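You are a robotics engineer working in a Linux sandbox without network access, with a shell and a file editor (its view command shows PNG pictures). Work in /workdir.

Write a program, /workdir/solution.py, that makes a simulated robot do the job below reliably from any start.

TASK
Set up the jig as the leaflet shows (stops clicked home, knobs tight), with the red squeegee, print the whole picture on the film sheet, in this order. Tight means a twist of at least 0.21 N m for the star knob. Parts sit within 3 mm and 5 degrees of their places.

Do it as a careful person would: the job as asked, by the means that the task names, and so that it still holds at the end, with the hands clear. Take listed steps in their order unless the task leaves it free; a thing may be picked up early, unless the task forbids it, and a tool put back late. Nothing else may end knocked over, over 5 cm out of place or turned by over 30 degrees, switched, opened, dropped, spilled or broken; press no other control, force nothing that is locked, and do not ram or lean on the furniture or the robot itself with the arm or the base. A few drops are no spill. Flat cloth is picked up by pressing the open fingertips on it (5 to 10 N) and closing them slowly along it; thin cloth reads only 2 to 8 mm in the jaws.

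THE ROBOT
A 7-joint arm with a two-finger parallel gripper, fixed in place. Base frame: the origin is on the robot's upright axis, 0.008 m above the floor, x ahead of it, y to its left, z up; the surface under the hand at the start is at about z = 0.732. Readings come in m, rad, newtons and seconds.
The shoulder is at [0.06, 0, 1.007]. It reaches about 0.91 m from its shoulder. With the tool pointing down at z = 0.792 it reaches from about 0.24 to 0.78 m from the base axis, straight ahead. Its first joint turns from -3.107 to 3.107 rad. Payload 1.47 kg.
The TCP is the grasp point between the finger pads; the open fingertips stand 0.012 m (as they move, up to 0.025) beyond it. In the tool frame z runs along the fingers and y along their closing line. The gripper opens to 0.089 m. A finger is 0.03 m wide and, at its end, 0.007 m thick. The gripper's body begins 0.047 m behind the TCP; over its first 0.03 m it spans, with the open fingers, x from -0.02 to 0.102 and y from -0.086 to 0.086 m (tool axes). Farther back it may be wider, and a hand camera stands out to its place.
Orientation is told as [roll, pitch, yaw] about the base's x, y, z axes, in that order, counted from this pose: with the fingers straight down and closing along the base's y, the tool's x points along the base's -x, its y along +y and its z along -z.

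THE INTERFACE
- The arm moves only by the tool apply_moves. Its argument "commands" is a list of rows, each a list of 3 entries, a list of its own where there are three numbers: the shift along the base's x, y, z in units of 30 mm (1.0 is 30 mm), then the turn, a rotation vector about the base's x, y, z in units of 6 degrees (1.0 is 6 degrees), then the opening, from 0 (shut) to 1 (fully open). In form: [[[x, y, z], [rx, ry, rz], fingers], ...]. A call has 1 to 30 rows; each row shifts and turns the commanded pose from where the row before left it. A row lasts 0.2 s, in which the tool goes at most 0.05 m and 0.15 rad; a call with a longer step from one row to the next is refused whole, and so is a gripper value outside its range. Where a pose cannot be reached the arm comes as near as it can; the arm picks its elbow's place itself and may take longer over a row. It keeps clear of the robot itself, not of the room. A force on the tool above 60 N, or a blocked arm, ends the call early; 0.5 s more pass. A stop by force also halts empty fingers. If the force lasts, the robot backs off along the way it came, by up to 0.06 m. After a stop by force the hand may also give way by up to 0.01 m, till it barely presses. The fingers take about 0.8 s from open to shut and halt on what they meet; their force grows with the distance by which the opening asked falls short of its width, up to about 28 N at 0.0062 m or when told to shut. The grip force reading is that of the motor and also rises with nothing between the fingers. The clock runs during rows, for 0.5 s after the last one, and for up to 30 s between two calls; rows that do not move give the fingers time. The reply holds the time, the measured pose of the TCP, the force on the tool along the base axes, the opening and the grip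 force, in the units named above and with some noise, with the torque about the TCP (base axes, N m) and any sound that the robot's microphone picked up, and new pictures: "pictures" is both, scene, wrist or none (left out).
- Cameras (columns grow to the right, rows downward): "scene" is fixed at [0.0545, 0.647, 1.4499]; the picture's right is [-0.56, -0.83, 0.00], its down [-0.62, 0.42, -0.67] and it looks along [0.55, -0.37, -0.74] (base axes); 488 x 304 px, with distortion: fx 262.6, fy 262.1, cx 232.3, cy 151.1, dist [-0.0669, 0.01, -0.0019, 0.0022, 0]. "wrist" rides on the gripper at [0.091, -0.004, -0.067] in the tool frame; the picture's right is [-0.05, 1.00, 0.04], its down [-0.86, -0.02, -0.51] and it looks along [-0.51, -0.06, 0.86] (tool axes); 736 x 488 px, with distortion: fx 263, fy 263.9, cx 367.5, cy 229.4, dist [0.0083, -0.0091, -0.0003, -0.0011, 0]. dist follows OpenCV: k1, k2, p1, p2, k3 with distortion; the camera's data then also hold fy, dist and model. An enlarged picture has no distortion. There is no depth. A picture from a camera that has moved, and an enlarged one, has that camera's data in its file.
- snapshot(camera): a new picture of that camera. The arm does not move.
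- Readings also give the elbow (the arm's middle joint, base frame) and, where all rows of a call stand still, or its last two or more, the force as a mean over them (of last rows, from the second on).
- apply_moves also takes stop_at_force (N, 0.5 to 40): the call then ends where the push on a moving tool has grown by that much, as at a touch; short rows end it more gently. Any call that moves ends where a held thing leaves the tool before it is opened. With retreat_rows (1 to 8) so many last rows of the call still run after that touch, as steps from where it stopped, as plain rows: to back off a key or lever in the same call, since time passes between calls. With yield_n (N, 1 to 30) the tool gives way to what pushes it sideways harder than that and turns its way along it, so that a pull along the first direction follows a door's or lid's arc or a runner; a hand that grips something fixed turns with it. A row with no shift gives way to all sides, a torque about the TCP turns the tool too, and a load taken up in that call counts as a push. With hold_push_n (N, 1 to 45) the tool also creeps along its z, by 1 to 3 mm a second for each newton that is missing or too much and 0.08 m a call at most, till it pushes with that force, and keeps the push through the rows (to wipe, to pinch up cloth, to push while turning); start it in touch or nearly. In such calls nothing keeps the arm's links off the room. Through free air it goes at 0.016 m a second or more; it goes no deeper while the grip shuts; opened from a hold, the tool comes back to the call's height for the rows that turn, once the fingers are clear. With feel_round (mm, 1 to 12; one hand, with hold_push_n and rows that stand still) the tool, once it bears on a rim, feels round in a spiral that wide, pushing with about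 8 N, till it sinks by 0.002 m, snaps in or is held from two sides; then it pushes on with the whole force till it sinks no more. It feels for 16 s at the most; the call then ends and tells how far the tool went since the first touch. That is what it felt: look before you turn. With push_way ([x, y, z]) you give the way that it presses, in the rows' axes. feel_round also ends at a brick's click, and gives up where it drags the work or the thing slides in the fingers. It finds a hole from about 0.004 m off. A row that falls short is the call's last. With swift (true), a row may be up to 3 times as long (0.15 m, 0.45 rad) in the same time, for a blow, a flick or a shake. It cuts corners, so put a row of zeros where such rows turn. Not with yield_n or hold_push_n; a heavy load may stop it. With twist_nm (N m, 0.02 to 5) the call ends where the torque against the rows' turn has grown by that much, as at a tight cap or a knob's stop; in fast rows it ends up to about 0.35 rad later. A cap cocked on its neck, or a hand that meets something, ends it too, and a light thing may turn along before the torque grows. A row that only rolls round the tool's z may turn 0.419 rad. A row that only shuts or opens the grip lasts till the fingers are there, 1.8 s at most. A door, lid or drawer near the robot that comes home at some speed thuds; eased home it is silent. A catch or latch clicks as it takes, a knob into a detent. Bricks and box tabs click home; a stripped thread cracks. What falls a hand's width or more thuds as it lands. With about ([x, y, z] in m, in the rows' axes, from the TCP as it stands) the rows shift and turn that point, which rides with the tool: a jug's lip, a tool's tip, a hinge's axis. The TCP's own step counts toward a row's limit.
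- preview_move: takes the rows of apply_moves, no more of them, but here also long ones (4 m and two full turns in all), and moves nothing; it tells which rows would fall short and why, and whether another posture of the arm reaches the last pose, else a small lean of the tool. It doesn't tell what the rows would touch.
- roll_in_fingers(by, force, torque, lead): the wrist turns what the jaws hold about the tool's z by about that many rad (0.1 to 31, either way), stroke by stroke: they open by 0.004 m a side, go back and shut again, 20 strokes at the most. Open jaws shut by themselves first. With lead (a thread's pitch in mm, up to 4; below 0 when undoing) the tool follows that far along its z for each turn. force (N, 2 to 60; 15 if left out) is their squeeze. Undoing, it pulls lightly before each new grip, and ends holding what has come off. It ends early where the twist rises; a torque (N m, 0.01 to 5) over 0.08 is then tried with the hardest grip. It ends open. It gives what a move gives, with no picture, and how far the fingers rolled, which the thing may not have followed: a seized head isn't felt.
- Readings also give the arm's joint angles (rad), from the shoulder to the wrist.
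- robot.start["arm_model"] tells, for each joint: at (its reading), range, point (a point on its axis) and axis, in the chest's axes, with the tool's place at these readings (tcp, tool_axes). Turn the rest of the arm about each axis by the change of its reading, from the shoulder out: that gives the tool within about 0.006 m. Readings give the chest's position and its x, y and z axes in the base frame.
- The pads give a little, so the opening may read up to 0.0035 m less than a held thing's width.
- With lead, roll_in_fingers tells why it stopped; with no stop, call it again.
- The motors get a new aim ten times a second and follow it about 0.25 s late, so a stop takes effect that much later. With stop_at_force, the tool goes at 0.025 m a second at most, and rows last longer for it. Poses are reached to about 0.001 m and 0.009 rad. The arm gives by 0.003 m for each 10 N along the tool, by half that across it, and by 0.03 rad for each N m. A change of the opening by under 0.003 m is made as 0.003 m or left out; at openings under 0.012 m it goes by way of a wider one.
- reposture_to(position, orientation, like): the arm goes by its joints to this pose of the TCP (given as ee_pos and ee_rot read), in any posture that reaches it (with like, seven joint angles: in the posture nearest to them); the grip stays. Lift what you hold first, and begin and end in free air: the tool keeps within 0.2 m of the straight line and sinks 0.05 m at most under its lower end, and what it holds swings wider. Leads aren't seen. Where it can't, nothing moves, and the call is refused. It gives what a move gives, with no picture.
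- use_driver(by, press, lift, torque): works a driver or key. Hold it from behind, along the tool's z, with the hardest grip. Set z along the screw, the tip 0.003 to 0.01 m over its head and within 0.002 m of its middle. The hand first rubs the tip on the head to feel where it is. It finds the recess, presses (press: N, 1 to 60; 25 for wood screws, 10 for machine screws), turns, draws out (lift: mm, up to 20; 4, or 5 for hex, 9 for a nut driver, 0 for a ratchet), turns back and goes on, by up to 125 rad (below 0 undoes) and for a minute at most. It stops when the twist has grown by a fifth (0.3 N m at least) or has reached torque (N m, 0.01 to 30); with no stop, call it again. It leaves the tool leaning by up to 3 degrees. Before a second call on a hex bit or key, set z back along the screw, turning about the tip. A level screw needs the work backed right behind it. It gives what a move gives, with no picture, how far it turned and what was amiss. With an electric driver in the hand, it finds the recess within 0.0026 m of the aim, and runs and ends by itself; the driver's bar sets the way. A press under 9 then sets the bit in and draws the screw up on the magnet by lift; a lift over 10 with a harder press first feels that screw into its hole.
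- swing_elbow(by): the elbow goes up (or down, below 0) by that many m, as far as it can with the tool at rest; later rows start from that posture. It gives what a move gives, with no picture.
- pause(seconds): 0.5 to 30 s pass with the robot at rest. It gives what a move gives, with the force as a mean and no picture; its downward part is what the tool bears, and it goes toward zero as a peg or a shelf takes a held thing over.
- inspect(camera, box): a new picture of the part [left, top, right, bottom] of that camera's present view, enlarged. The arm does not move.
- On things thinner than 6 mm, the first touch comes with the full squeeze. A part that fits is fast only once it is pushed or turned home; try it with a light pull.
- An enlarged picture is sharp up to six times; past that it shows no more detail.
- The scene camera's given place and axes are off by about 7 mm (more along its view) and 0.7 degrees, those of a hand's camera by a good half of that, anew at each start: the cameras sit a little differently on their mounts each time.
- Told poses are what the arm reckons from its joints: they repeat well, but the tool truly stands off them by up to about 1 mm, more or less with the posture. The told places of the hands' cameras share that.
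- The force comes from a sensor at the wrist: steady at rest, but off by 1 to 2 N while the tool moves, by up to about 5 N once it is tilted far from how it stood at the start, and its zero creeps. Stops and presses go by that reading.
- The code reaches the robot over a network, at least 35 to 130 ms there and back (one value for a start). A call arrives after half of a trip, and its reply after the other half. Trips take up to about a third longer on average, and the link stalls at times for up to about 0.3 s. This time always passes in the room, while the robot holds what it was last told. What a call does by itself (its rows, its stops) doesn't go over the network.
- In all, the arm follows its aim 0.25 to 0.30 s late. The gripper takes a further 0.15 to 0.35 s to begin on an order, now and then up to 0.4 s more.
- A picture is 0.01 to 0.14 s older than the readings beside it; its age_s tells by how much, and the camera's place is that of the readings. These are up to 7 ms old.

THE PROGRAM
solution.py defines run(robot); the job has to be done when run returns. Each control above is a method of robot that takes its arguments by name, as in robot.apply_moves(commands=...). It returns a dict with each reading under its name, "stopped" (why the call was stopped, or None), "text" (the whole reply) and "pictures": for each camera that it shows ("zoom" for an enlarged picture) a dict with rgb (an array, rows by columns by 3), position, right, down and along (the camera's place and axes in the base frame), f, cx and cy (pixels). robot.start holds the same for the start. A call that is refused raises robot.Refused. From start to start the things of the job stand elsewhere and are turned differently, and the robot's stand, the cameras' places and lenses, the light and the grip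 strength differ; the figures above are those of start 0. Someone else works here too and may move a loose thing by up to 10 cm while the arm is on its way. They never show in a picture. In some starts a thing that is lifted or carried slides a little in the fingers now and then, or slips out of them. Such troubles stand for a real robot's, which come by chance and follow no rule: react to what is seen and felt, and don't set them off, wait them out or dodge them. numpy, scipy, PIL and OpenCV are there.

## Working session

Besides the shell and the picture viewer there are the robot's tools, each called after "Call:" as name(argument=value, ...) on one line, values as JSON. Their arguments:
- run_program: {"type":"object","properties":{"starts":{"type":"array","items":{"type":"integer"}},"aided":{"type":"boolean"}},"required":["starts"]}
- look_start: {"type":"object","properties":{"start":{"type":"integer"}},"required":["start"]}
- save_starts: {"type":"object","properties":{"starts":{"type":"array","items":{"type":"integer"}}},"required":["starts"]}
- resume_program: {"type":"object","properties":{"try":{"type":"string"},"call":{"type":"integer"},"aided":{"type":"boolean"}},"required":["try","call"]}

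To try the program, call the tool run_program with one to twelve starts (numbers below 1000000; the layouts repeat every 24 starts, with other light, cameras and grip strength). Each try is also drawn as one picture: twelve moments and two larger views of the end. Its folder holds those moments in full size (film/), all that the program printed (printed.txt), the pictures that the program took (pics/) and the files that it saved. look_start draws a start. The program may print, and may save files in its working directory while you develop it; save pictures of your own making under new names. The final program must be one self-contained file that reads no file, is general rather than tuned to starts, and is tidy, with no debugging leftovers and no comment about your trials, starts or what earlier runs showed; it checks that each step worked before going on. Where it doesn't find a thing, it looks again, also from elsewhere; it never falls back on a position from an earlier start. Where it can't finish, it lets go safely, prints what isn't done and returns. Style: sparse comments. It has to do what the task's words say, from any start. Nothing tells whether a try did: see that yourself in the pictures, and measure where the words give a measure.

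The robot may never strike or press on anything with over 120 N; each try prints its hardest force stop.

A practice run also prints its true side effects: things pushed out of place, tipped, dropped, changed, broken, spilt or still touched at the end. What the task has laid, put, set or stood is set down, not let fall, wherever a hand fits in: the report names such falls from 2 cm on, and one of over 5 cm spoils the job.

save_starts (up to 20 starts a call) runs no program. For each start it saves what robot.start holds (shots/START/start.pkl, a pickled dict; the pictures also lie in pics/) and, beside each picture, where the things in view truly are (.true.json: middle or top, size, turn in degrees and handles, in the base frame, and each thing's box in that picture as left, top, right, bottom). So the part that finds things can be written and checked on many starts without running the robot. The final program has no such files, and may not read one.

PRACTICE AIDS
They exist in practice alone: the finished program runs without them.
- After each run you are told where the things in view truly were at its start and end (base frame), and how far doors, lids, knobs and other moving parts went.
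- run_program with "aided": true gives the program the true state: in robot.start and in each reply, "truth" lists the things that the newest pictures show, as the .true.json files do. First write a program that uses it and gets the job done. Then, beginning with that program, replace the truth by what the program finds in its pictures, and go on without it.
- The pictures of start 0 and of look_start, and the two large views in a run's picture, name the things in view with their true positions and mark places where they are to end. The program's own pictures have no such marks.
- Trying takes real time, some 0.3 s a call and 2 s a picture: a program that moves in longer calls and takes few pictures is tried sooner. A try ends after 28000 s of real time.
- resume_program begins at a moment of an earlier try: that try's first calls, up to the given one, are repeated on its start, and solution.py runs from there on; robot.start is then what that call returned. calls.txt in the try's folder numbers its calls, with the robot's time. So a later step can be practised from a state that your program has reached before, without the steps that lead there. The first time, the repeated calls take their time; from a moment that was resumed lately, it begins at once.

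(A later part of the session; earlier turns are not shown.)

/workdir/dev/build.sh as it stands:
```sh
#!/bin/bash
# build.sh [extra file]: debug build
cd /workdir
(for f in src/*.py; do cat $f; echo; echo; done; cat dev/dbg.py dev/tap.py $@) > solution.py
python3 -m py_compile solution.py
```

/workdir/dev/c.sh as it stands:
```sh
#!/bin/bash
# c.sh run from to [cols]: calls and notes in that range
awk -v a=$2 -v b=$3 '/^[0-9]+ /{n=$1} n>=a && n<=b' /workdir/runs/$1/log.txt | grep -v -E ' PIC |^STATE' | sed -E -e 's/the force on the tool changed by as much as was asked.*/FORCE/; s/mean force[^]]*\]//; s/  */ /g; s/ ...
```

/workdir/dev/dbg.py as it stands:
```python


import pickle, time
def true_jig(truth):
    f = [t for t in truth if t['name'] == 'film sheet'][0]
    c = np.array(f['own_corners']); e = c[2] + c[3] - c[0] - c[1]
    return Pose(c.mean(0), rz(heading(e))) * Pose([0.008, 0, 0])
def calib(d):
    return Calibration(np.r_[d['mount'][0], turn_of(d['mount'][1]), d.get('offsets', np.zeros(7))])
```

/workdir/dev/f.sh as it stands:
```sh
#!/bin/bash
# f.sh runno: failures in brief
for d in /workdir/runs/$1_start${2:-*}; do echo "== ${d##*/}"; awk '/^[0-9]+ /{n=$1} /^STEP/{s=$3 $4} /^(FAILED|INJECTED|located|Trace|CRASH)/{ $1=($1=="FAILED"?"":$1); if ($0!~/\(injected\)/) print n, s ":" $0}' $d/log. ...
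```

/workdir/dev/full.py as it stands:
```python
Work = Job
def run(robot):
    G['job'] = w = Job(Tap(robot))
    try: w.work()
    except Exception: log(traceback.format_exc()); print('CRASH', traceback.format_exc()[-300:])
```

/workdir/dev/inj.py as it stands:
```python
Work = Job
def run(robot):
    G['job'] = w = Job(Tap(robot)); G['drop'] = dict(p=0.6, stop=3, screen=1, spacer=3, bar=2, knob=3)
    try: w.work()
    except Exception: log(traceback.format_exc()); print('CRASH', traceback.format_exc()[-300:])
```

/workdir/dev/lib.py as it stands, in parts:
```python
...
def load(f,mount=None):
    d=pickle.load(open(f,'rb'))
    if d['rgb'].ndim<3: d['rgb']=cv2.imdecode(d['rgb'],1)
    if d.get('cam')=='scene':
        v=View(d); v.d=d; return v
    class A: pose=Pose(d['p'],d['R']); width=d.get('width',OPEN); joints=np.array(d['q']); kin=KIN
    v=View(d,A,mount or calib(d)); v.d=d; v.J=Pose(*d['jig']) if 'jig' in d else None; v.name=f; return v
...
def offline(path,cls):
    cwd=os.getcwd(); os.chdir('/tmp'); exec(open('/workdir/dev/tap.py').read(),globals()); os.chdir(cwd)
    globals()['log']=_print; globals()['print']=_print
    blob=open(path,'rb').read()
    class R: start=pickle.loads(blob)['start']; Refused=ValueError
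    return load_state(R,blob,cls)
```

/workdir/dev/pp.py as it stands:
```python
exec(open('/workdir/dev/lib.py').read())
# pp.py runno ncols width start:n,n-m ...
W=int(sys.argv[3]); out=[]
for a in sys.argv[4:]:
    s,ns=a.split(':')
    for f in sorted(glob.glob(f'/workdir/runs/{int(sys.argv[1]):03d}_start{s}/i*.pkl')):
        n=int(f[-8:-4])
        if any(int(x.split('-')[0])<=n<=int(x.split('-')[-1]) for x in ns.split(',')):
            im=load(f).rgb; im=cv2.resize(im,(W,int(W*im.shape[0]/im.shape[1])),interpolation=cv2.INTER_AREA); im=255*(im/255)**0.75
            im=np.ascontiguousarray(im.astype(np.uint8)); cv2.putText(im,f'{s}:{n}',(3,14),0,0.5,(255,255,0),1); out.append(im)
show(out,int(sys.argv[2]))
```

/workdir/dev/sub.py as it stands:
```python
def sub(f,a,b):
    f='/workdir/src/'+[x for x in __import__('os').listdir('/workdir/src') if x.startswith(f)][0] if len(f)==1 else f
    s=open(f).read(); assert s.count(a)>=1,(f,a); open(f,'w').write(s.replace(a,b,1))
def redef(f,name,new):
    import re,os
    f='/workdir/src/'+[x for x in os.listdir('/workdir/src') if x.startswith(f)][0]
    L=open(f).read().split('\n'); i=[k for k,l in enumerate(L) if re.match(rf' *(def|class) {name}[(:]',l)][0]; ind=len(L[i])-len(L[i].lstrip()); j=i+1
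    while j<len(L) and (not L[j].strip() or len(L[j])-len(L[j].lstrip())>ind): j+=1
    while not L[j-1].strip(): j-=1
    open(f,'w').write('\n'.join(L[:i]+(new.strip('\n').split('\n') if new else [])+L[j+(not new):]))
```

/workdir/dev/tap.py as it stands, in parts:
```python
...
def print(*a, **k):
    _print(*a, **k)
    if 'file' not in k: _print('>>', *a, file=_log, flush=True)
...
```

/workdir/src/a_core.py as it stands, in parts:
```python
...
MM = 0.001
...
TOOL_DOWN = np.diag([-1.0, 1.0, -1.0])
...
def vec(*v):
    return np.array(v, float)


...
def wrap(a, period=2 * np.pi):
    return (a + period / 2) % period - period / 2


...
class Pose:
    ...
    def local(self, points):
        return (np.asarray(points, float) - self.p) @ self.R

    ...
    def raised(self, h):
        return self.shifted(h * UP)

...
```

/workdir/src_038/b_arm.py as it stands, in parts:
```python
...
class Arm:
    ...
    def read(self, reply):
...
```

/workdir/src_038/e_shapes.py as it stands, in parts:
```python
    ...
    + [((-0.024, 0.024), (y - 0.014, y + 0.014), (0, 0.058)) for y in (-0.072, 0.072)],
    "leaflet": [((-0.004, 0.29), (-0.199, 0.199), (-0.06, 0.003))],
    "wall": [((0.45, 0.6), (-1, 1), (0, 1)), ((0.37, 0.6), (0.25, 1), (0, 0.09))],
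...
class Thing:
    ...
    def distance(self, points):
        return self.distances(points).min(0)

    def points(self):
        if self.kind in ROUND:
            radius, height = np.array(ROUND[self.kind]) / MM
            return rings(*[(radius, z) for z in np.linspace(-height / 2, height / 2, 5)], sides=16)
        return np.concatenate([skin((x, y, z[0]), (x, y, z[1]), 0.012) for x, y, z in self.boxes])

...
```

View /workdir/runs/039_start39/film.png

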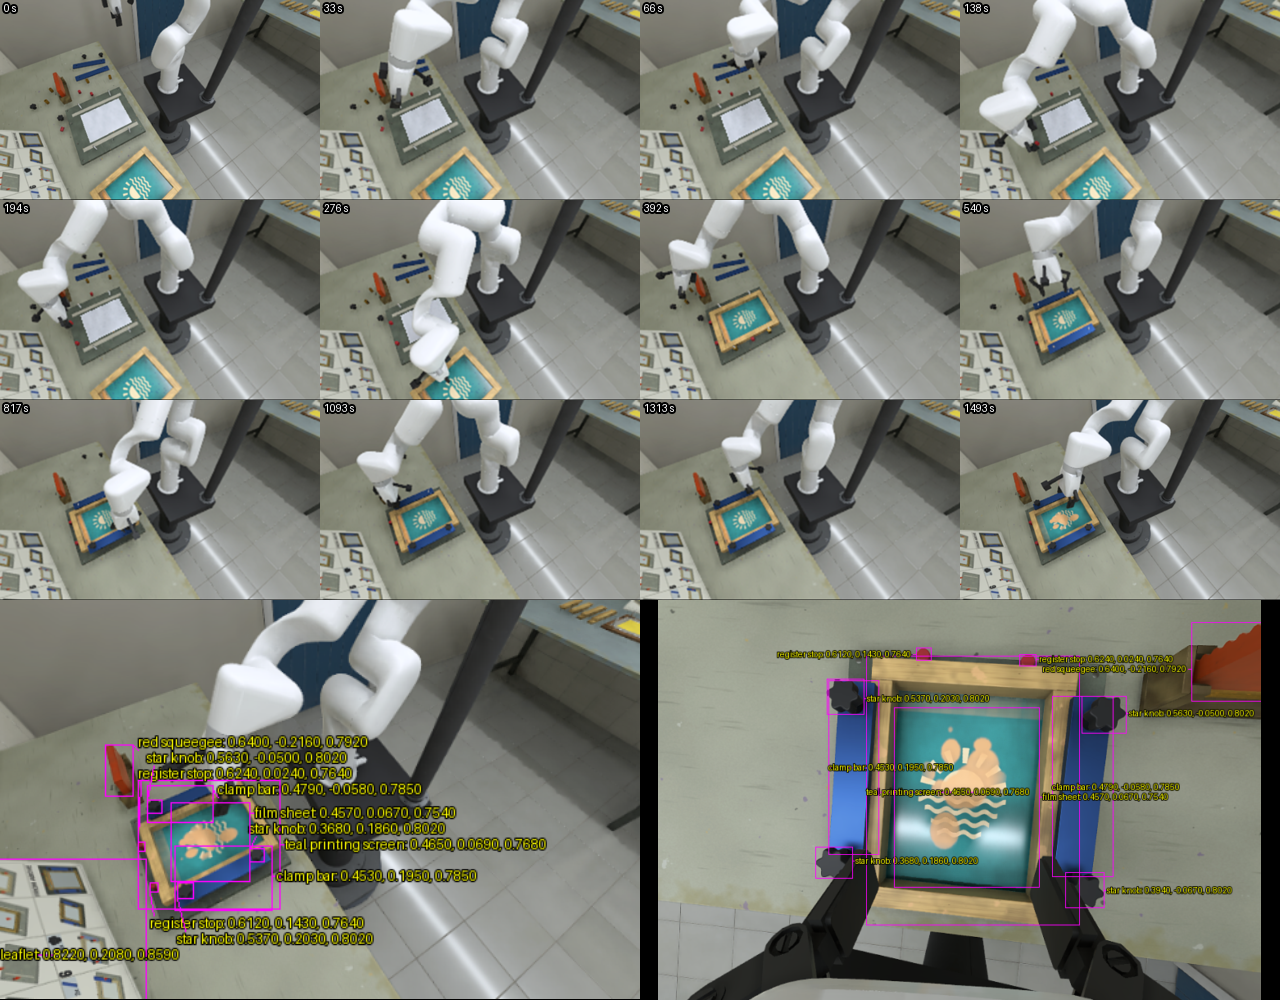

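```bash
cd /workdir && cp solution.py clean_039.py && dev/build.sh dev/full.py && df -h /workdir | tail -1
```

```text
/dev/vda        252G  5.7G   76G   7% /
```

Call:
run_program(starts=[0,20,21,22,23], aided=true)

```text
start 0: the program ran to its end; ended at 1568 s after 551 calls; force stops 0; side effects: none; picture: runs/040_start0/film.png
truly, at the start (base frame, m): teal printing screen middle [0.483, 0.517, 0.745], turned 56.0 degrees; brass spacer middle [0.624, -0.059, 0.746], turned 92.0 degrees; brass spacer middle [0.466, -0.109, 0.746], turned -10.0 degrees; brass spacer middle [0.508, -0.131, 0.746], turned 160.0 degrees; brass spacer middle [0.651, -0.326, 0.746], turned 72.0 degrees; clamp bar middle [0.465, -0.247, 0.737], turned -82.0 degrees; clamp bar middle [0.487, -0.328, 0.737], turned -73.0 degrees; register stop middle [0.601, -0.192, 0.74], turned -80.0 degrees; register stop middle [0.58, -0.079, 0.74], turned 170.0 degrees; star knob middle [0.418, -0.199, 0.745], turned 90.0 degrees; star knob middle [0.415, -0.074, 0.745], turned -97.0 degrees; star knob middle [0.392, -0.115, 0.745], turned 98.0 degrees; star knob middle [0.649, -0.411, 0.745], turned -14.0 degrees; red squeegee middle [0.667, -0.146, 0.789], turned -86.0 degrees; film sheet middle [0.492, 0.141, 0.75], its own corners [[0.375, 0.218, 0.75], [0.389, 0.048, 0.75], [0.608, 0.065, 0.75], [0.595, 0.235, 0.75]], 100% lying open
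truly, at the end (base frame, m): teal printing screen middle [0.5, 0.142, 0.765], turned -86.0 degrees; clamp bar middle [0.491, 0.269, 0.782], turned -86.0 degrees; clamp bar middle [0.509, 0.016, 0.782], turned -86.0 degrees; register stop middle [0.648, 0.214, 0.761], turned 97.0 degrees; register stop middle [0.657, 0.094, 0.761], turned 92.0 degrees; star knob middle [0.594, 0.022, 0.799], turned 103.0 degrees; star knob middle [0.574, 0.275, 0.799], turned -88.0 degrees; star knob middle [0.405, 0.262, 0.799], turned 150.0 degrees; star knob middle [0.425, 0.009, 0.799], turned -30.0 degrees; red squeegee middle [0.668, -0.145, 0.789], turned -86.0 degrees; film sheet middle [0.492, 0.141, 0.75], its own corners [[0.375, 0.218, 0.75], [0.389, 0.048, 0.75], [0.608, 0.065, 0.75], [0.595, 0.235, 0.75]], 100% lying open; leaflet middle [0.862, 0.07, 0.859], turned -79.0 degrees
The jig is set up and the picture is printed.

start 20: the program ran to its end; ended at 1501 s after 523 calls; force stops 0; side effects: none; picture: runs/040_start20/film.png
truly, at the start (base frame, m): teal printing screen middle [0.474, 0.338, 0.756], turned 151.0 degrees; brass spacer middle [0.386, -0.461, 0.757], turned 19.0 degrees; brass spacer middle [0.381, -0.355, 0.757], turned -39.0 degrees; brass spacer middle [0.361, -0.328, 0.757], turned -88.0 degrees; brass spacer middle [0.487, -0.318, 0.757], turned 132.0 degrees; clamp bar middle [0.428, -0.394, 0.748], turned -69.0 degrees; clamp bar middle [0.488, -0.552, 0.748], turned -87.0 degrees; register stop middle [0.478, -0.242, 0.752], turned -75.0 degrees; register stop middle [0.313, -0.33, 0.752], turned 177.0 degrees; register stop middle [0.36, -0.273, 0.752], turned 41.0 degrees; star knob middle [0.737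, -0.188, 0.757], turned 83.0 degrees; star knob middle [0.551, -0.313, 0.757], turned -17.0 degrees; star knob middle [0.409, -0.241, 0.757], turned -159.0 degrees; red squeegee middle [0.634, -0.311, 0.801], turned -87.0 degrees; film sheet middle [0.466, -0.019, 0.762], its own corners [[0.352, 0.06, 0.762], [0.36, -0.109, 0.762], [0.58, -0.098, 0.762], [0.572, 0.071, 0.762]], 100% lying open
truly, at the end (base frame, m): teal printing screen middle [0.474, -0.019, 0.776], turned -87.0 degrees; clamp bar middle [0.469, 0.108, 0.793], turned -87.0 degrees; clamp bar middle [0.481, -0.145, 0.793], turned -87.0 degrees; register stop middle [0.624, 0.049, 0.772], turned 112.0 degrees; register stop middle [0.63, -0.071, 0.772], turned -129.0 degrees; star knob middle [0.383, 0.104, 0.811], turned 84.0 degrees; star knob middle [0.565, -0.141, 0.811], turned 93.0 degrees; star knob middle [0.396, -0.15, 0.811], turned 149.0 degrees; star knob middle [0.553, 0.112, 0.811], turned -169.0 degrees; red squeegee middle [0.634, -0.312, 0.801], turned -87.0 degrees; film sheet middle [0.466, -0.019, 0.762], its own corners [[0.352, 0.06, 0.762], [0.36, -0.109, 0.762], [0.58, -0.098, 0.762], [0.572, 0.071, 0.762]], 100% lying open; leaflet middle [0.824, 0.073, 0.876], turned -74.0 degrees
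The jig is set up and the picture is printed.

start 21: the program ran to its end; ended at 1677 s after 595 calls; force stops 0; side effects: none; picture: runs/040_start21/film.png
truly, at the start (base frame, m): teal printing screen middle [0.094, 0.684, 0.752], turned 176.0 degrees; brass spacer middle [0.548, 0.463, 0.753], turned 98.0 degrees; brass spacer middle [0.734, 0.044, 0.753], turned -106.0 degrees; brass spacer middle [0.482, 0.186, 0.753], turned 61.0 degrees; brass spacer middle [0.696, 0.377, 0.753], turned -12.0 degrees; clamp bar middle [0.526, 0.133, 0.744], turned -41.0 degrees; clamp bar middle [0.634, -0.002, 0.744], turned -36.0 degrees; register stop middle [0.603, 0.042, 0.748], turned 43.0 degrees; register stop middle [0.455, 0.268, 0.748], turned 52.0 degrees; register stop middle [0.744, 0.202, 0.748], turned 2.0 degrees; star knob middle [0.505, 0.254, 0.753], turned -150.0 degrees; star knob middle [0.549, 0.292, 0.753], turned -160.0 degrees; star knob middle [0.629, -0.102, 0.753], turned 52.0 degrees; star knob middle [0.238, 0.243, 0.753], turned 63.0 degrees; red squeegee middle [0.641, 0.278, 0.797], turned -47.0 degrees; film sheet middle [0.324, 0.391, 0.758], its own corners [[0.185, 0.377, 0.758], [0.302, 0.253, 0.758], [0.462, 0.405, 0.758], [0.345, 0.528, 0.758]], 100% lying open
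truly, at the end (base frame, m): teal printing screen middle [0.33, 0.397, 0.772], turned -46.0 degrees; clamp bar middle [0.242, 0.49, 0.789], turned -47.0 degrees; clamp bar middle [0.417, 0.305, 0.789], turned -47.0 degrees; register stop middle [0.4, 0.545, 0.768], turned 149.0 degrees; register stop middle [0.482, 0.458, 0.768], turned -39.0 degrees; star knob middle [0.304, 0.547, 0.806], turned -165.0 degrees; star knob middle [0.18, 0.43, 0.806], turned 73.0 degrees; star knob middle [0.355, 0.246, 0.806], turned 102.0 degrees; star knob middle [0.479, 0.362, 0.806], turned -139.0 degrees; red squeegee middle [0.64, 0.279, 0.797], turned -47.0 degrees; film sheet middle [0.324, 0.391, 0.758], its own corners [[0.185, 0.377, 0.758], [0.302, 0.253, 0.758], [0.462, 0.405, 0.758], [0.345, 0.528, 0.758]], 100% lying open; leaflet middle [0.586, 0.604, 0.868], turned -45.0 degrees
The jig is set up and the picture is printed.

start 22: the program ran to its end; ended at 1594 s after 562 calls; force stops 0; side effects: none; picture: runs/040_start22/film.png
truly, at the start (base frame, m): teal printing screen middle [0.14, 0.722, 0.749], turned -105.0 degrees; brass spacer middle [0.595, 0.365, 0.75], turned 176.0 degrees; brass spacer middle [0.717, -0.025, 0.75], turned -78.0 degrees; brass spacer middle [0.526, 0.147, 0.75], turned 33.0 degrees; clamp bar middle [0.625, 0.102, 0.741], turned -48.0 degrees; clamp bar middle [0.701, 0.063, 0.741], turned -50.0 degrees; register stop middle [0.604, 0.164, 0.744], turned -3.0 degrees; register stop middle [0.616, 0.262, 0.744], turned 122.0 degrees; register stop middle [0.621, 0.221, 0.744], turned -25.0 degrees; star knob middle [0.328, 0.232, 0.749], turned 43.0 degrees; star knob middle [0.488, 0.233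, 0.749], turned -49.0 degrees; star knob middle [0.567, 0.22, 0.749], turned 160.0 degrees; star knob middle [0.565, 0.14, 0.749], turned 143.0 degrees; red squeegee middle [0.711, 0.307, 0.793], turned -45.0 degrees; film sheet middle [0.39, 0.409, 0.754], its own corners [[0.252, 0.39, 0.754], [0.373, 0.271, 0.754], [0.528, 0.427, 0.754], [0.407, 0.547, 0.754]], 100% lying open
truly, at the end (base frame, m): teal printing screen middle [0.396, 0.414, 0.769], turned -45.0 degrees; clamp bar middle [0.306, 0.504, 0.786], turned -45.0 degrees; clamp bar middle [0.486, 0.326, 0.786], turned -45.0 degrees; register stop middle [0.546, 0.481, 0.765], turned -53.0 degrees; register stop middle [0.461, 0.566, 0.765], turned -74.0 degrees; star knob middle [0.365, 0.564, 0.803], turned 47.0 degrees; star knob middle [0.245, 0.443, 0.803], turned -110.0 degrees; star knob middle [0.546, 0.385, 0.803], turned 162.0 degrees; star knob middle [0.426, 0.264, 0.803], turned 161.0 degrees; red squeegee middle [0.711, 0.307, 0.793], turned -45.0 degrees; film sheet middle [0.39, 0.409, 0.754], its own corners [[0.252, 0.39, 0.754], [0.373, 0.271, 0.754], [0.528, 0.427, 0.754], [0.407, 0.547, 0.754]], 100% lying open; leaflet middle [0.621, 0.733, 0.876], turned -35.0 degrees
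The jig is set up and the picture is printed.

start 23: the program ran to its end; ended at 1552 s after 545 calls; force stops 0; side effects: none; picture: runs/040_start23/film.png
truly, at the start (base frame, m): teal printing screen middle [0.109, 0.613, 0.744], turned -8.0 degrees; brass spacer middle [0.469, 0.118, 0.745], turned 143.0 degrees; brass spacer middle [0.686, 0.328, 0.745], turned 127.0 degrees; brass spacer middle [0.717, 0.061, 0.745], turned -138.0 degrees; brass spacer middle [0.466, 0.028, 0.745], turned -91.0 degrees; clamp bar middle [0.557, -0.012, 0.736], turned -39.0 degrees; clamp bar middle [0.717, -0.087, 0.736], turned 109.0 degrees; register stop middle [0.565, 0.17, 0.739], turned 45.0 degrees; register stop middle [0.551, 0.237, 0.739], turned -156.0 degrees; star knob middle [0.522, 0.161, 0.744], turned 144.0 degrees; star knob middle [0.59, 0.123, 0.744], turned 88.0 degrees; star knob middle [0.678, -0.013, 0.744], turned -5.0 degrees; star knob middle [0.609, 0.343, 0.744], turned -138.0 degrees; red squeegee middle [0.659, 0.196, 0.788], turned -48.0 degrees; film sheet middle [0.346, 0.319, 0.75], its own corners [[0.207, 0.31, 0.75], [0.32, 0.182, 0.75], [0.485, 0.328, 0.75], [0.372, 0.456, 0.75]], 100% lying open
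truly, at the end (base frame, m): teal printing screen middle [0.353, 0.324, 0.764], turned -48.0 degrees; clamp bar middle [0.269, 0.42, 0.781], turned -48.0 degrees; clamp bar middle [0.437, 0.229, 0.781], turned 132.0 degrees; register stop middle [0.507, 0.381, 0.76], turned -41.0 degrees; register stop middle [0.427, 0.471, 0.76], turned -16.0 degrees; star knob middle [0.331, 0.476, 0.798], turned 133.0 degrees; star knob middle [0.5, 0.286, 0.798], turned 131.0 degrees; star knob middle [0.373, 0.173, 0.798], turned 11.0 degrees; star knob middle [0.204, 0.363, 0.798], turned -175.0 degrees; red squeegee middle [0.66, 0.195, 0.788], turned -48.0 degrees; film sheet middle [0.346, 0.319, 0.75], its own corners [[0.207, 0.31, 0.75], [0.32, 0.182, 0.75], [0.485, 0.328, 0.75], [0.372, 0.456, 0.75]], 100% lying open; leaflet middle [0.606, 0.611, 0.86], turned -36.0 degrees
The jig is set up and the picture is printed.
```

```bash
cd /workdir && dev/f.sh 040; cat dev/slides.py; ls runs | sed 's/_.*//' | uniq -c | tail -22 | tr '\n' ' '; grep -h "left the" runs/02[2-9]*/log.txt runs/035*/log.txt runs/03[78]*/log.txt runs/040*/log.txt | grep -v FAILED | grep -v inject | awk '{print $1,$2,$3,$4,$5,$6,$7,$8,$9,$10}' | cut -c1-150
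```

```text
== 040_start0
205 spacer1: SLIP
== 040_start20

== 040_start21
265 spacer3: the fingers met something beside the spacer
== 040_start22
59 stop1: the stop is not where it was
== 040_start23
60 stop1: the stop is not where it was
exec(open('dev/lib.py').read())
import re
def calls(run):
    out=[]
    for l in open(f'runs/{run}/log.txt'):
        m=re.match(r'(\d+) (\d+)s (\S+) .*? p \[(.*?)\] r \[(.*?)\] F \[(.*?)\] T \[(.*?)\] w(\S+) g(\S+)',l)
        if m: out.append(dict(n=int(m[1]),t=int(m[2]),who=m[3],p=vec(*m[4].split())/1000,r=vec(*m[5].split(',')),F=vec(*m[6].split()),T=vec(*m[7].split()),w=float(m[8]),g=float(m[9]),line=l))
    return out
def head(f):
    d=pickle.load(open(f,'rb')); return d
if __name__=='__main__':
  for run in sys.argv[1:]:
    C=calls(run); P={int(f[-8:-4]):f for f in glob.glob(f'runs/{run}/i*.pkl')}; o=[]
    for i,c in enumerate(C):
        if not(c['who'].endswith('take/jaws') and c['g']>10 and c['w']>5): continue
        d=head(P[max(n for n in P if n<c['n'])]); J=Pose(*d['jig']); tool=Pose(J(c['p']),Rotation.from_euler('xyz',c['r']).as_matrix()@TOOL_DOWN)
        kind=c['who'].split('/')[0].split('_')[1].replace('picture','squeegee'); T=[t for t in d['truth'] if t['name'].endswith(kind)]
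        if not T: continue
        t0=min(T,key=lambda t:norm(t['centre']-tool.p)); h0=tool.local(t0['centre']); s=''
        end=next((x for x in C[i+1:] if x['g']<10 or x['w']<c['w']-5),C[-1])
        last=np.zeros(3)
        for n in sorted(P):
            if c['n']<n<end['n']:
                e=head(P[n]); T=[t for t in e['truth'] if t['name'].endswith(kind)]
                if not T or any('slip_on' in x['who'] for x in C if c['n']<x['n']<n): continue
                tl=Pose(e['p'],e['R']); t=min(T,key=lambda t:norm(t['centre']-tl(h0))); dd=(tl.local(t['centre'])-h0)*1000
                if norm((dd-last)[::2])>0.9: s+=f" [{n}: {dd.round(1)} tilt{t['tilt']} down{(-tl.R[2]).round(1)}]"; last=dd
        if 'left the' in end['line']: s+=f" DROP@{end['n']} z{end['p'][2]*1000:.0f} {end['t']-c['t']}s"
        o.append(kind[:2]+s)
    print(run,re.sub(r'\[ +','[',re.sub(' +',' ',' '.join(o))))
      1 019       3 020       1 021      12 022       1 023      12 024       1 025       1 026       4 027       1 028       1 029       1 030       1 031       1 032       1 033       1 034       8 035       4 036       8 037       6 038       2 039       5 040 138 314s fit_spacer/carry/travel command=26 p [ -22.2 -223.3 93. ]
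242 536s fit_spacer/make_room/set_down/carry/travel command=9 p [ 5.8 -273.9 52.6] r
106 234s fit_stop/carry/travel command=30 p [ 87.4 -56.2 71.5] r
121 258s fit_stop/carry/travel command=30 p [119.8 -57.3 101.4] r [0.677,
54 150s fit_stop/carry/travel command=4 p [153.7 39.1 47.4] r [-0.002,
258 424s mount/put_round/carry/travel/climb command=3 p [-110.3 -497. 63. ] r
281 496s mount/put_bar/carry/travel/glide reposture_to p [ 10.8 102.4 143.8] r
174 290s mount/put_screen/carry/travel/climb command=5 p [ 25.3 266.6 101. ]
277 460s mount/put_round/carry/travel/glide reposture_to p [ 191.1 -197. 102.4] r
376 617s mount/put_round/make_room/set_down/carry/travel/glide reposture_to p [ 29.7 -249.8 54.8] r
416 685s mount/put_round/make_room/set_down/carry/travel/climb command=3 p [ 29.5 -250.3 54.8] r
341 636s mount/put_bar/carry/travel/climb command=6 p [ -32.3 -367.8 128.1] r
753 1669s fit_knob/mount/put_round/carry/travel/climb command=3 p [ -85.8 -128.8 104.9] r
>> Not done (the arm did not arrive (stopped in
65 123s fit_stop/mount/put_round/carry/travel/climb command=6 p [163. 41.8 59.3] r [0.0,
163 300s fit_stop/mount/put_round/carry/travel/climb command=5 p [163.3 -43.6 60.5] r [0.0,
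205 348s mount/put_round/carry/travel/climb command=4 p [ -44.9 -248.7 77.4] r
```

```bash
cd /workdir && Q=1 dev/c.sh 040_start21 256 280 230; dev/c.sh 040_start22 48 60 150 | grep -v "^[0-9]* [0-9]*s"; dev/c.sh 040_start23 48 61 150| grep -v "^[0-9]* [0-9]*s"; python3 dev/pp.py 040 3 480 21:261,264,266
```

```text
256 460s put_round/find/look_down/hover/travel/glide/glide reposture_to p [207.6 -258.7 109.9] r [-0.007, 0.445, -2.607] F [-0.4 -0.1 -0.1] T [0.01 -0.05 0.01] w88.7 g0.0 q [0.5 0.6 0. 1.7 0. 0.4 -0.]
257 461s put_round/find/look_down/hover/travel/climb n2 p [208.4 -257.7 110.7] r [0.0, 0.45, -2.604] F [0. 0. 0.2] T [0.01 0.01 0.] w88.7 g0.0 q [0.5 0.6 -0. 1.7 0. 0.4 -0.] 
fit spacer 0.98 z 1.0 [-0.3 -0.4 0.] T jig [-0. -0.7 0.5] tilt 0
260 467s put_round/take/travel/climb n2 p [208.7 -257.7 120.3] r [0.0, 0.45, -2.604] F [0.1 0.6 -0.1] T [-0.08 -0. -0.05] w88.7 g0.1 q [0.5 0.6 -0. 1.7 0. 0.4 -0.]
261 468s put_round/take/travel/glide reposture_to p [256.2 -269.6 120.3] r [0.002, 0.501, 3.142] F [-0.1 0.4 -0.2] T [-0.04 -0.03 -0.02] w88.7 g0.1 q [0.6 0.8 -0. 1.3 -0.4 0.7 0.9]
262 470s put_round/take/travel/jaws n1 p [256.2 -269.4 120.3] r [0.004, 0.501, -3.141] F [-0.3 0.3 -0.2] T [-0.04 -0.06 -0.01] w25.1 g0.0 q [0.6 0.8 -0. 1.3 -0.4 0.7 0.9] 
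263 471s put_round/take/travel/climb n3 p [256. -269.9 60.3] r [0.004, 0.502, -3.141] F [-0.4 0.3 -0.2] T [-0.05 -0.06 0.] w25.1 g0.0 q [0.6 0.9 -0.1 1.4 -0.5 0.5 0.9]
fit spacer 0.92 1.0 [-0.4 0.3 0.] 0.0 T jig [0.1 -1.2 0.5] tilt 0
265 474s put_round/take n9 stop_at=6 p [256.6 -269.2 31.3] r [0.002, 0.501, -3.142] F [-0. 0.3 -0.1] T [-0.04 -0.01 -0.02] w25.1 g0.0 q [0.6 0.9 -0.1 1.3 -0.5 0.5 1.] stopped in row 8: FORCE
FAILED mount the fingers met something beside the spacer
268 475s jaws n1 p [256.4 -269.4 31.4] r [0.003, 0.501, -3.142] F [0. 0. -0.1] T [0. -0.01 -0.01] w25.1 g0.2 q [0.6 0.9 -0.1 1.3 -0.5 0.5 1.] 
269 477s rise n7 p [255.9 -269.1 91.6] r [0.003, 0.501, -3.142] F [-0.2 0.1 -0.4] T [-0.03 -0.05 0.01] w25.1 g0.1 q [0.6 0.8 -0. 1.4 -0.4 0.6 0.9] 
270 479s sits/hover/travel/glide reposture_to p [38.9 -127. 138.5] r [0.002, 0.455, -2.423] F [0.2 0.2 -0.2] T [-0.02 0.02 -0.02] w25.1 g0.1 q [0.7 0. 0. 2.4 0. 0.2 -0.]
271 481s sits/hover/travel/jaws n1 p [39. -126.9 138.4] r [0.002, 0.454, -2.422] F [-0.3 0.1 -0.1] T [-0.02 -0.05 -0.01] w88.3 g0.0 q [0.7 0. 0. 2.4 0. 0.2 -0.] 
272 482s sits/hover/travel/climb n2 p [39. -126.9 138.4] r [0.002, 0.454, -2.422] F [-0.2 0.2 -0.3] T [-0.03 -0.05 -0.02] w88.3 g0.1 q [0.7 0. 0. 2.4 0. 0.2 -0.] 
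sits spacer 0.0 0.0078 T jig [174. -135.4 -17.5] tilt 0
274 484s put_round/find/look_down/hover/travel/glide reposture_to p [14.8 -508.1 110.7] r [0.0, 0.448, -3.075] F [-0.4 -0.2 -0.2] T [0.01 -0.06 0.01] w88.3 g0.1 q [0.1 0.4 -0. 2. 0. 0.3 -0.]
275 485s put_round/find/look_down/hover/travel/climb n2 p [14.7 -506.8 110.6] r [0.0, 0.449, -3.072] F [-0.2 0.1 -0.2] T [-0.02 -0.04 0.] w88.3 g0.1 q [0.1 0.4 0. 2. 0. 0.3 -0.] 
fit spacer 0.99 z 1.0 [-0.3 -0.3 0.] T jig [-0.1 -0.5 0.5] tilt 0
278 493s put_round/take/travel/glide reposture_to p [57.4 -540.3 55.9] r [-0.002, 0.005, 3.14] F [-0. 0.1 -0.5] T [-0.03 -0. 0.] w88.3 g0.2 q [0.1 0.9 -0. 1.1 0. 1.1 0.1]
279 494s put_round/take/travel/jaws n1 p [57.3 -540.2 55.9] r [-0.002, 0.005, 3.14] F [-0.4 0.1 -0.4] T [0. -0.06 0.01] w31.6 g0.1 q [0.1 0.9 -0. 1.1 0. 1.1 0.1] 
280 496s put_round/take/travel/climb n2 p [57.3 -540.2 55.9] r [-0.002, 0.005, 3.14] F [-0.2 0.1 -0.6] T [-0.01 -0.03 0.] w31.6 g0.1 q [0.1 0.9 -0. 1.1 0. 1.1 0.1] 
squeegee 0.7141 0.8270 [0.1453 -0.3001 0.057]
 new screen [39. 399. 12.] 0.98 1.0
 new spacer [264. -293. 13.] 0.99 1.0
 new spacer [105. -177. 13.] 0.95 1.0
 new knob [-63. -193. 13.] 0.93 1.0
 new bar [-63. -383. 4.] 0.77 1.0
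 new stop [46. -264. 8.] 0.94 0.0
 new stop [20. -295. 8.] 0.97 0.0
 new stop [-32. -324. 10.] 0.8 1.0
 new spacer [-100. -280. 13.] 0.77 1.0
 new knob [-76. -314. 13.] 0.92 1.0
 new knob [-18. -259. 13.] 0.94 1.0
 new bar [-36. -464. 4.] 0.99 1.0
 new spacer [-87. -538. 13.] 0.94 1.0
 new knob [-177. -81. 13.] 0.87 1.0
STEP 1 stop 1
fit stop 0.95 z 0.0 [-0.1 -0.3 0.] T jig [0.8 0.3 -0.4] tilt 90
fit stop 0.96 1.0 [1.1 0.6 0.] 0.0 T jig [-0.3 0.7 -0.4] tilt 90
hole 1.0317 TRUE-way 1.00
fit stop 0.0 1.0 [0. 0. 0.] 0.0 T jig [-24.8 -32. -0.4] tilt 90
FAILED fit_stop the stop is not where it was
squeegee 0.7287 0.8432 [0.1455 -0.2997 0.057]
 new screen [8. 376. 12.] 1.0 1.0
 new stop [211. -330. 8.] 0.96 0.0
 new stop [91. -197. 8.] 0.97 0.0
 new spacer [253. -219. 13.] 0.91 1.0
 new knob [20. -469. 13.] 0.93 1.0
 new knob [19. -235. 13.] 0.73 1.0
 new knob [205. -156. 13.] 0.91 1.0
 new stop [57. -257. 8.] 0.93 0.0
 new spacer [99. -439. 13.] 0.9 1.0
 new knob [45. -308. 13.] 0.95 1.0
 new bar [-69. -387. 4.] 1.0 1.0
 new bar [1. -550. 4.] 1.0 1.0
 new spacer [-111. -297. 13.] 0.96 1.0
 new spacer [-48. -232. 13.] 0.93 1.0
STEP 1 stop 1
fit stop 0.96 z 0.0 [-0. -0.4 0.] T jig [1. 0.7 -0.4] tilt 90
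fit stop 0.97 1.0 [0.1 0.1 0.] 0.01 T jig [0.9 0.8 -0.4] tilt 90
hole 1.0110 TRUE-way 0.96
fit stop 0.0 1.0 [0. 0. 0.] 0.0 T jig [34.9 60.2 -0.4] tilt 90
FAILED fit_stop the stop is not where it was
```

View /workdir/v/a.png

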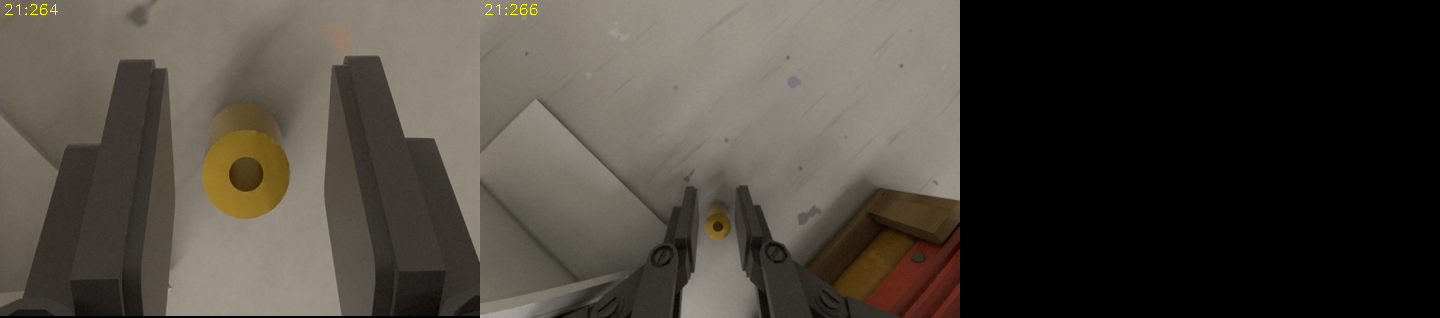

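```bash
cd /workdir && cat dev/lib.py | head -40; cat > /tmp/t.py <<'E'
exec(open('dev/lib.py').read())
for d in sorted(glob.glob('runs/03[578]_*')+glob.glob('runs/040_*')):
    if not os.path.exists(d+'/s1.state'): continue
    s=pickle.load(open(d+'/s1.state','rb')); J=Pose(*s['jig'])
    L=[t for t in s['things'] if t[0]=='leaflet'][0]; P=Pose(L[1],L[2]); size=L[4]
    tr=None
    for f in sorted(glob.glob(d+'/i00*.pkl')):
        T=[t for t in pickle.load(open(f,'rb'))['truth'] if t['name']=='leaflet']
        if T: tr=T[0]; break
    print(d[5:], (P.local(tr['centre'])*1000).round(), round(size,3), tr['size'], round(np.degrees(wrap(np.radians(tr['yaw'])-P.yaw+np.pi/2)),1))
E
python3 /tmp/t.py
```

```text
import glob,sys,os,json
for _f in sorted(glob.glob('/workdir/src/*.py'))+['/workdir/dev/dbg.py']:
    exec(compile(open(_f).read(),_f,'exec'))
np.set_printoptions(suppress=True,precision=4,linewidth=180,legacy='1.25')
KIN=Kinematics(pickle.load(open('/workdir/shots/0/start.pkl','rb')))
def load(f,mount=None):
    d=pickle.load(open(f,'rb'))
    if d['rgb'].ndim<3: d['rgb']=cv2.imdecode(d['rgb'],1)
    if d.get('cam')=='scene':
        v=View(d); v.d=d; return v
    class A: pose=Pose(d['p'],d['R']); width=d.get('width',OPEN); joints=np.array(d['q']); kin=KIN
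    v=View(d,A,mount or calib(d)); v.d=d; v.J=Pose(*d['jig']) if 'jig' in d else None; v.name=f; return v
def show(ims,nc=1,out='/workdir/v/a.png'):
    ims=[np.clip(i if i.ndim==3 else np.dstack([i]*3),0,255).astype(np.uint8)[:,:,::-1] for i in ims]
    h=max(i.shape[0] for i in ims); w=max(i.shape[1] for i in ims)
    ims=[np.pad(i,((0,h-i.shape[0]),(0,w-i.shape[1]),(0,0))) for i in ims]
    while len(ims)%nc: ims.append(ims[0]*0)
    cv2.imwrite(out,np.vstack([np.hstack(ims[i:i+nc]) for i in range(0,len(ims),nc)]))
def dots(im,px,c=(0,255,0),r=1):
    for p in np.reshape(px,(-1,2)): cv2.circle(im,tuple(int(v) for v in np.round(np.clip(p,-9999,9999)*16)),int(r*16),c,-1,cv2.LINE_AA,4)
    return im
def views(run): return [load(f) for f in sorted(glob.glob(f'/workdir/runs/{run}/i*.pkl'))]
def grid(v,F,hx,hy,cell,g=0.01,gain=1.4):
    xs=np.arange(-round(hx/cell),round(hx/cell)+1)*cell; ys=np.arange(-round(hy/cell),round(hy/cell)+1)*cell
    im=v.plan(F,xs,ys)[0]*gain
    for i,x in enumerate(xs):
        if abs(wrap(x,g))<cell/2: im[i,::(6 if abs(x)>1e-6 else 2)]=(0,255,0)
    for i,x in enumerate(ys):
        if abs(wrap(x,g))<cell/2: im[::(6 if abs(x)>1e-6 else 2),i]=(0,255,0)
    return im
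def tr(v,name): return [t for t in v.d['truth'] if name in t['name']]
def tpose(t): return Pose(t['centre'],rz(np.radians(t['yaw'])))
def offline(path,cls):
    cwd=os.getcwd(); os.chdir('/tmp'); exec(open('/workdir/dev/tap.py').read(),globals()); os.chdir(cwd)
    globals()['log']=_print; globals()['print']=_print
    blob=open(path,'rb').read()
    class R: start=pickle.loads(blob)['start']; Refused=ValueError
    return load_state(R,blob,cls)
035_start12 [166.  -1. -11.] 1.135 [0.438, 0.201, 0.277] -0.7
035_start13 [167.   2. -17.] 1.13 [0.44, 0.202, 0.278] -0.3
035_start14 [155.  -0.  -7.] 1.067 [0.41, 0.188, 0.259] 0.2
035_start15 [147.   1.  -8.] 1.015 [0.391, 0.179, 0.247] 1.2
035_start16 [160.   1.  -7.] 1.123 [0.429, 0.197, 0.271] 1.0
035_start17 [161.   4.  -8.] 1.113 [0.43, 0.197, 0.272] -0.4Traceback (most recent call last):
  File "/tmp/t.py", line 10, in <module>
    print(d[5:], (P.local(tr['centre'])*1000).round(), round(size,3), tr['size'], round(np.degrees(wrap(np.radians(tr['yaw'])-P.yaw+np.pi/2)),1))
                          ~~^^^^^^^^^^
TypeError: 'NoneType' object is not subscriptable
```

```bash
cd /workdir && sed -i 's/^    print(d/    tr and print(d/' /tmp/t.py && python3 /tmp/t.py | tail -n +7; cat > /tmp/t2.py <<'E'
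exec(open('dev/lib.py').read())
w=offline('/workdir/runs/040_start21/s7.state',Job)
tool=Pose(w.jig(vec(256.6,-269.2,31.3)*MM),Rotation.from_euler('xyz',[0.002,0.501,-3.142]).as_matrix()@TOOL_DOWN)
P=w.hand.points(0.025)
for dz in (0,-0.003,-0.009):
  for t in w.bench.things:
    d=t.distance(tool.raised(dz)(P[:,:3])); k=(d-P[:,3]).argmin()
    if d[k]<0.04: print(dz,t.kind,(d[k]*1000).round(1),(P[k]*1000).round(),(t.pose.local(tool(P[k,:3]))*1000).round())
E
python3 /tmp/t2.py;  python3 dev/pp.py 040 2 640 21:267
```

```text
037_start10 [163.   2.  -7.] 1.131 [0.436, 0.2, 0.276] 0.8
037_start11 [155.   4.  -5.] 1.079 [0.418, 0.192, 0.264] 1.2
037_start3 [145.   2.  -5.] 1.009 [0.39, 0.179, 0.246] 1.0
037_start8 [166.   4.  -9.] 1.146 [0.443, 0.203, 0.28] -0.3
037_start9 [154.   3.  -7.] 1.067 [0.413, 0.189, 0.261] 0.9
038_start10 [163.   1.  -6.] 1.13 [0.436, 0.2, 0.276] 0.7
038_start11 [155.   4.  -4.] 1.08 [0.418, 0.192, 0.264] 1.3
038_start12 [166.  -0.  -9.] 1.142 [0.438, 0.201, 0.277] -1.2
038_start13 [167.   4.  -9.] 1.128 [0.44, 0.202, 0.278] -0.1
040_start0 [150.   8.  -6.] 1.032 [0.4, 0.183, 0.253] 1.0
040_start20 [157.   0. -10.] 1.086 [0.417, 0.191, 0.264] -0.3
040_start22 [167.   2.  -9.] 1.151 [0.441, 0.202, 0.279] 0.9
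040_start23 [153.   2.  -8.] 1.058 [0.407, 0.187, 0.257] 0.1
0 leaflet 5.9 [ -9. -27.  -2.   0.] [  51. -215.    5.]
0 squeegee 17.4 [-31.  50. -92.   5.] [25. 44. 59.]
0 holder 37.2 [-56.  18. -81.   5.] [35. 78. 93.]
0 spacer 3.3 [-16. -12.  19.   0.] [-0. 12. 12.]
-0.003 leaflet 9.5 [ 25. -50. -47.   5.] [ 110. -204.   14.]
-0.003 squeegee 15.9 [-31.  50. -92.   5.] [25. 44. 59.]
-0.003 holder 34.4 [-56.  18. -81.   5.] [35. 78. 93.]
-0.003 spacer 3.3 [-16. -12.  19.   0.] [-0. 12. 12.]
-0.009 leaflet 6.5 [ 25. -50. -47.   5.] [ 110. -204.   14.]
-0.009 squeegee 13.2 [ -32.   50. -100.    5.] [22. 47. 65.]
-0.009 holder 28.8 [-56.  18. -81.   5.] [35. 78. 93.]
-0.009 spacer 3.3 [-16. -12.  19.   0.] [-0. 12. 12.]
```

View /workdir/v/a.png

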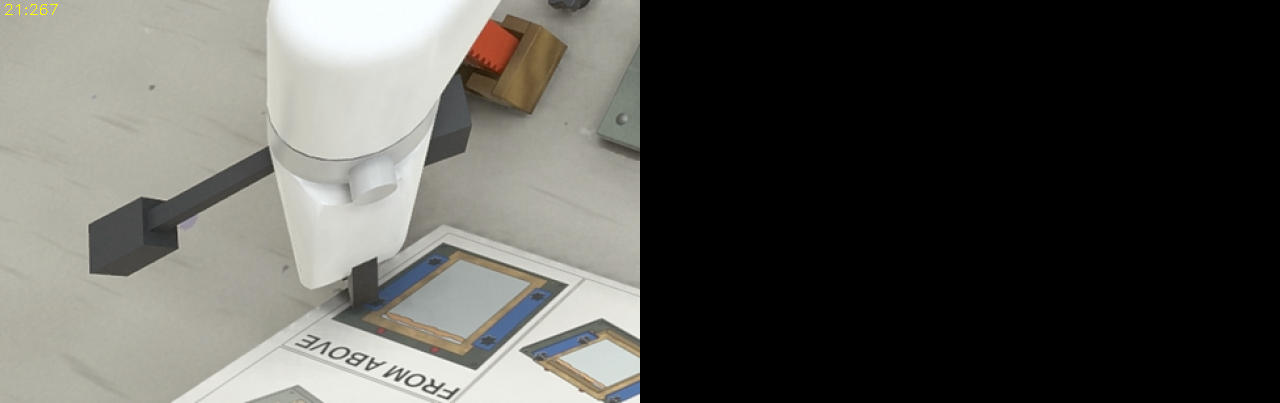

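```bash
cd /workdir && python3 - <<'E'
exec(open('dev/sub.py').read())
sub('e', '(-0.199, 0.199)', '(-0.204, 0.204)')
E
dev/build.sh dev/inj.py
```

```text
(no output)
```

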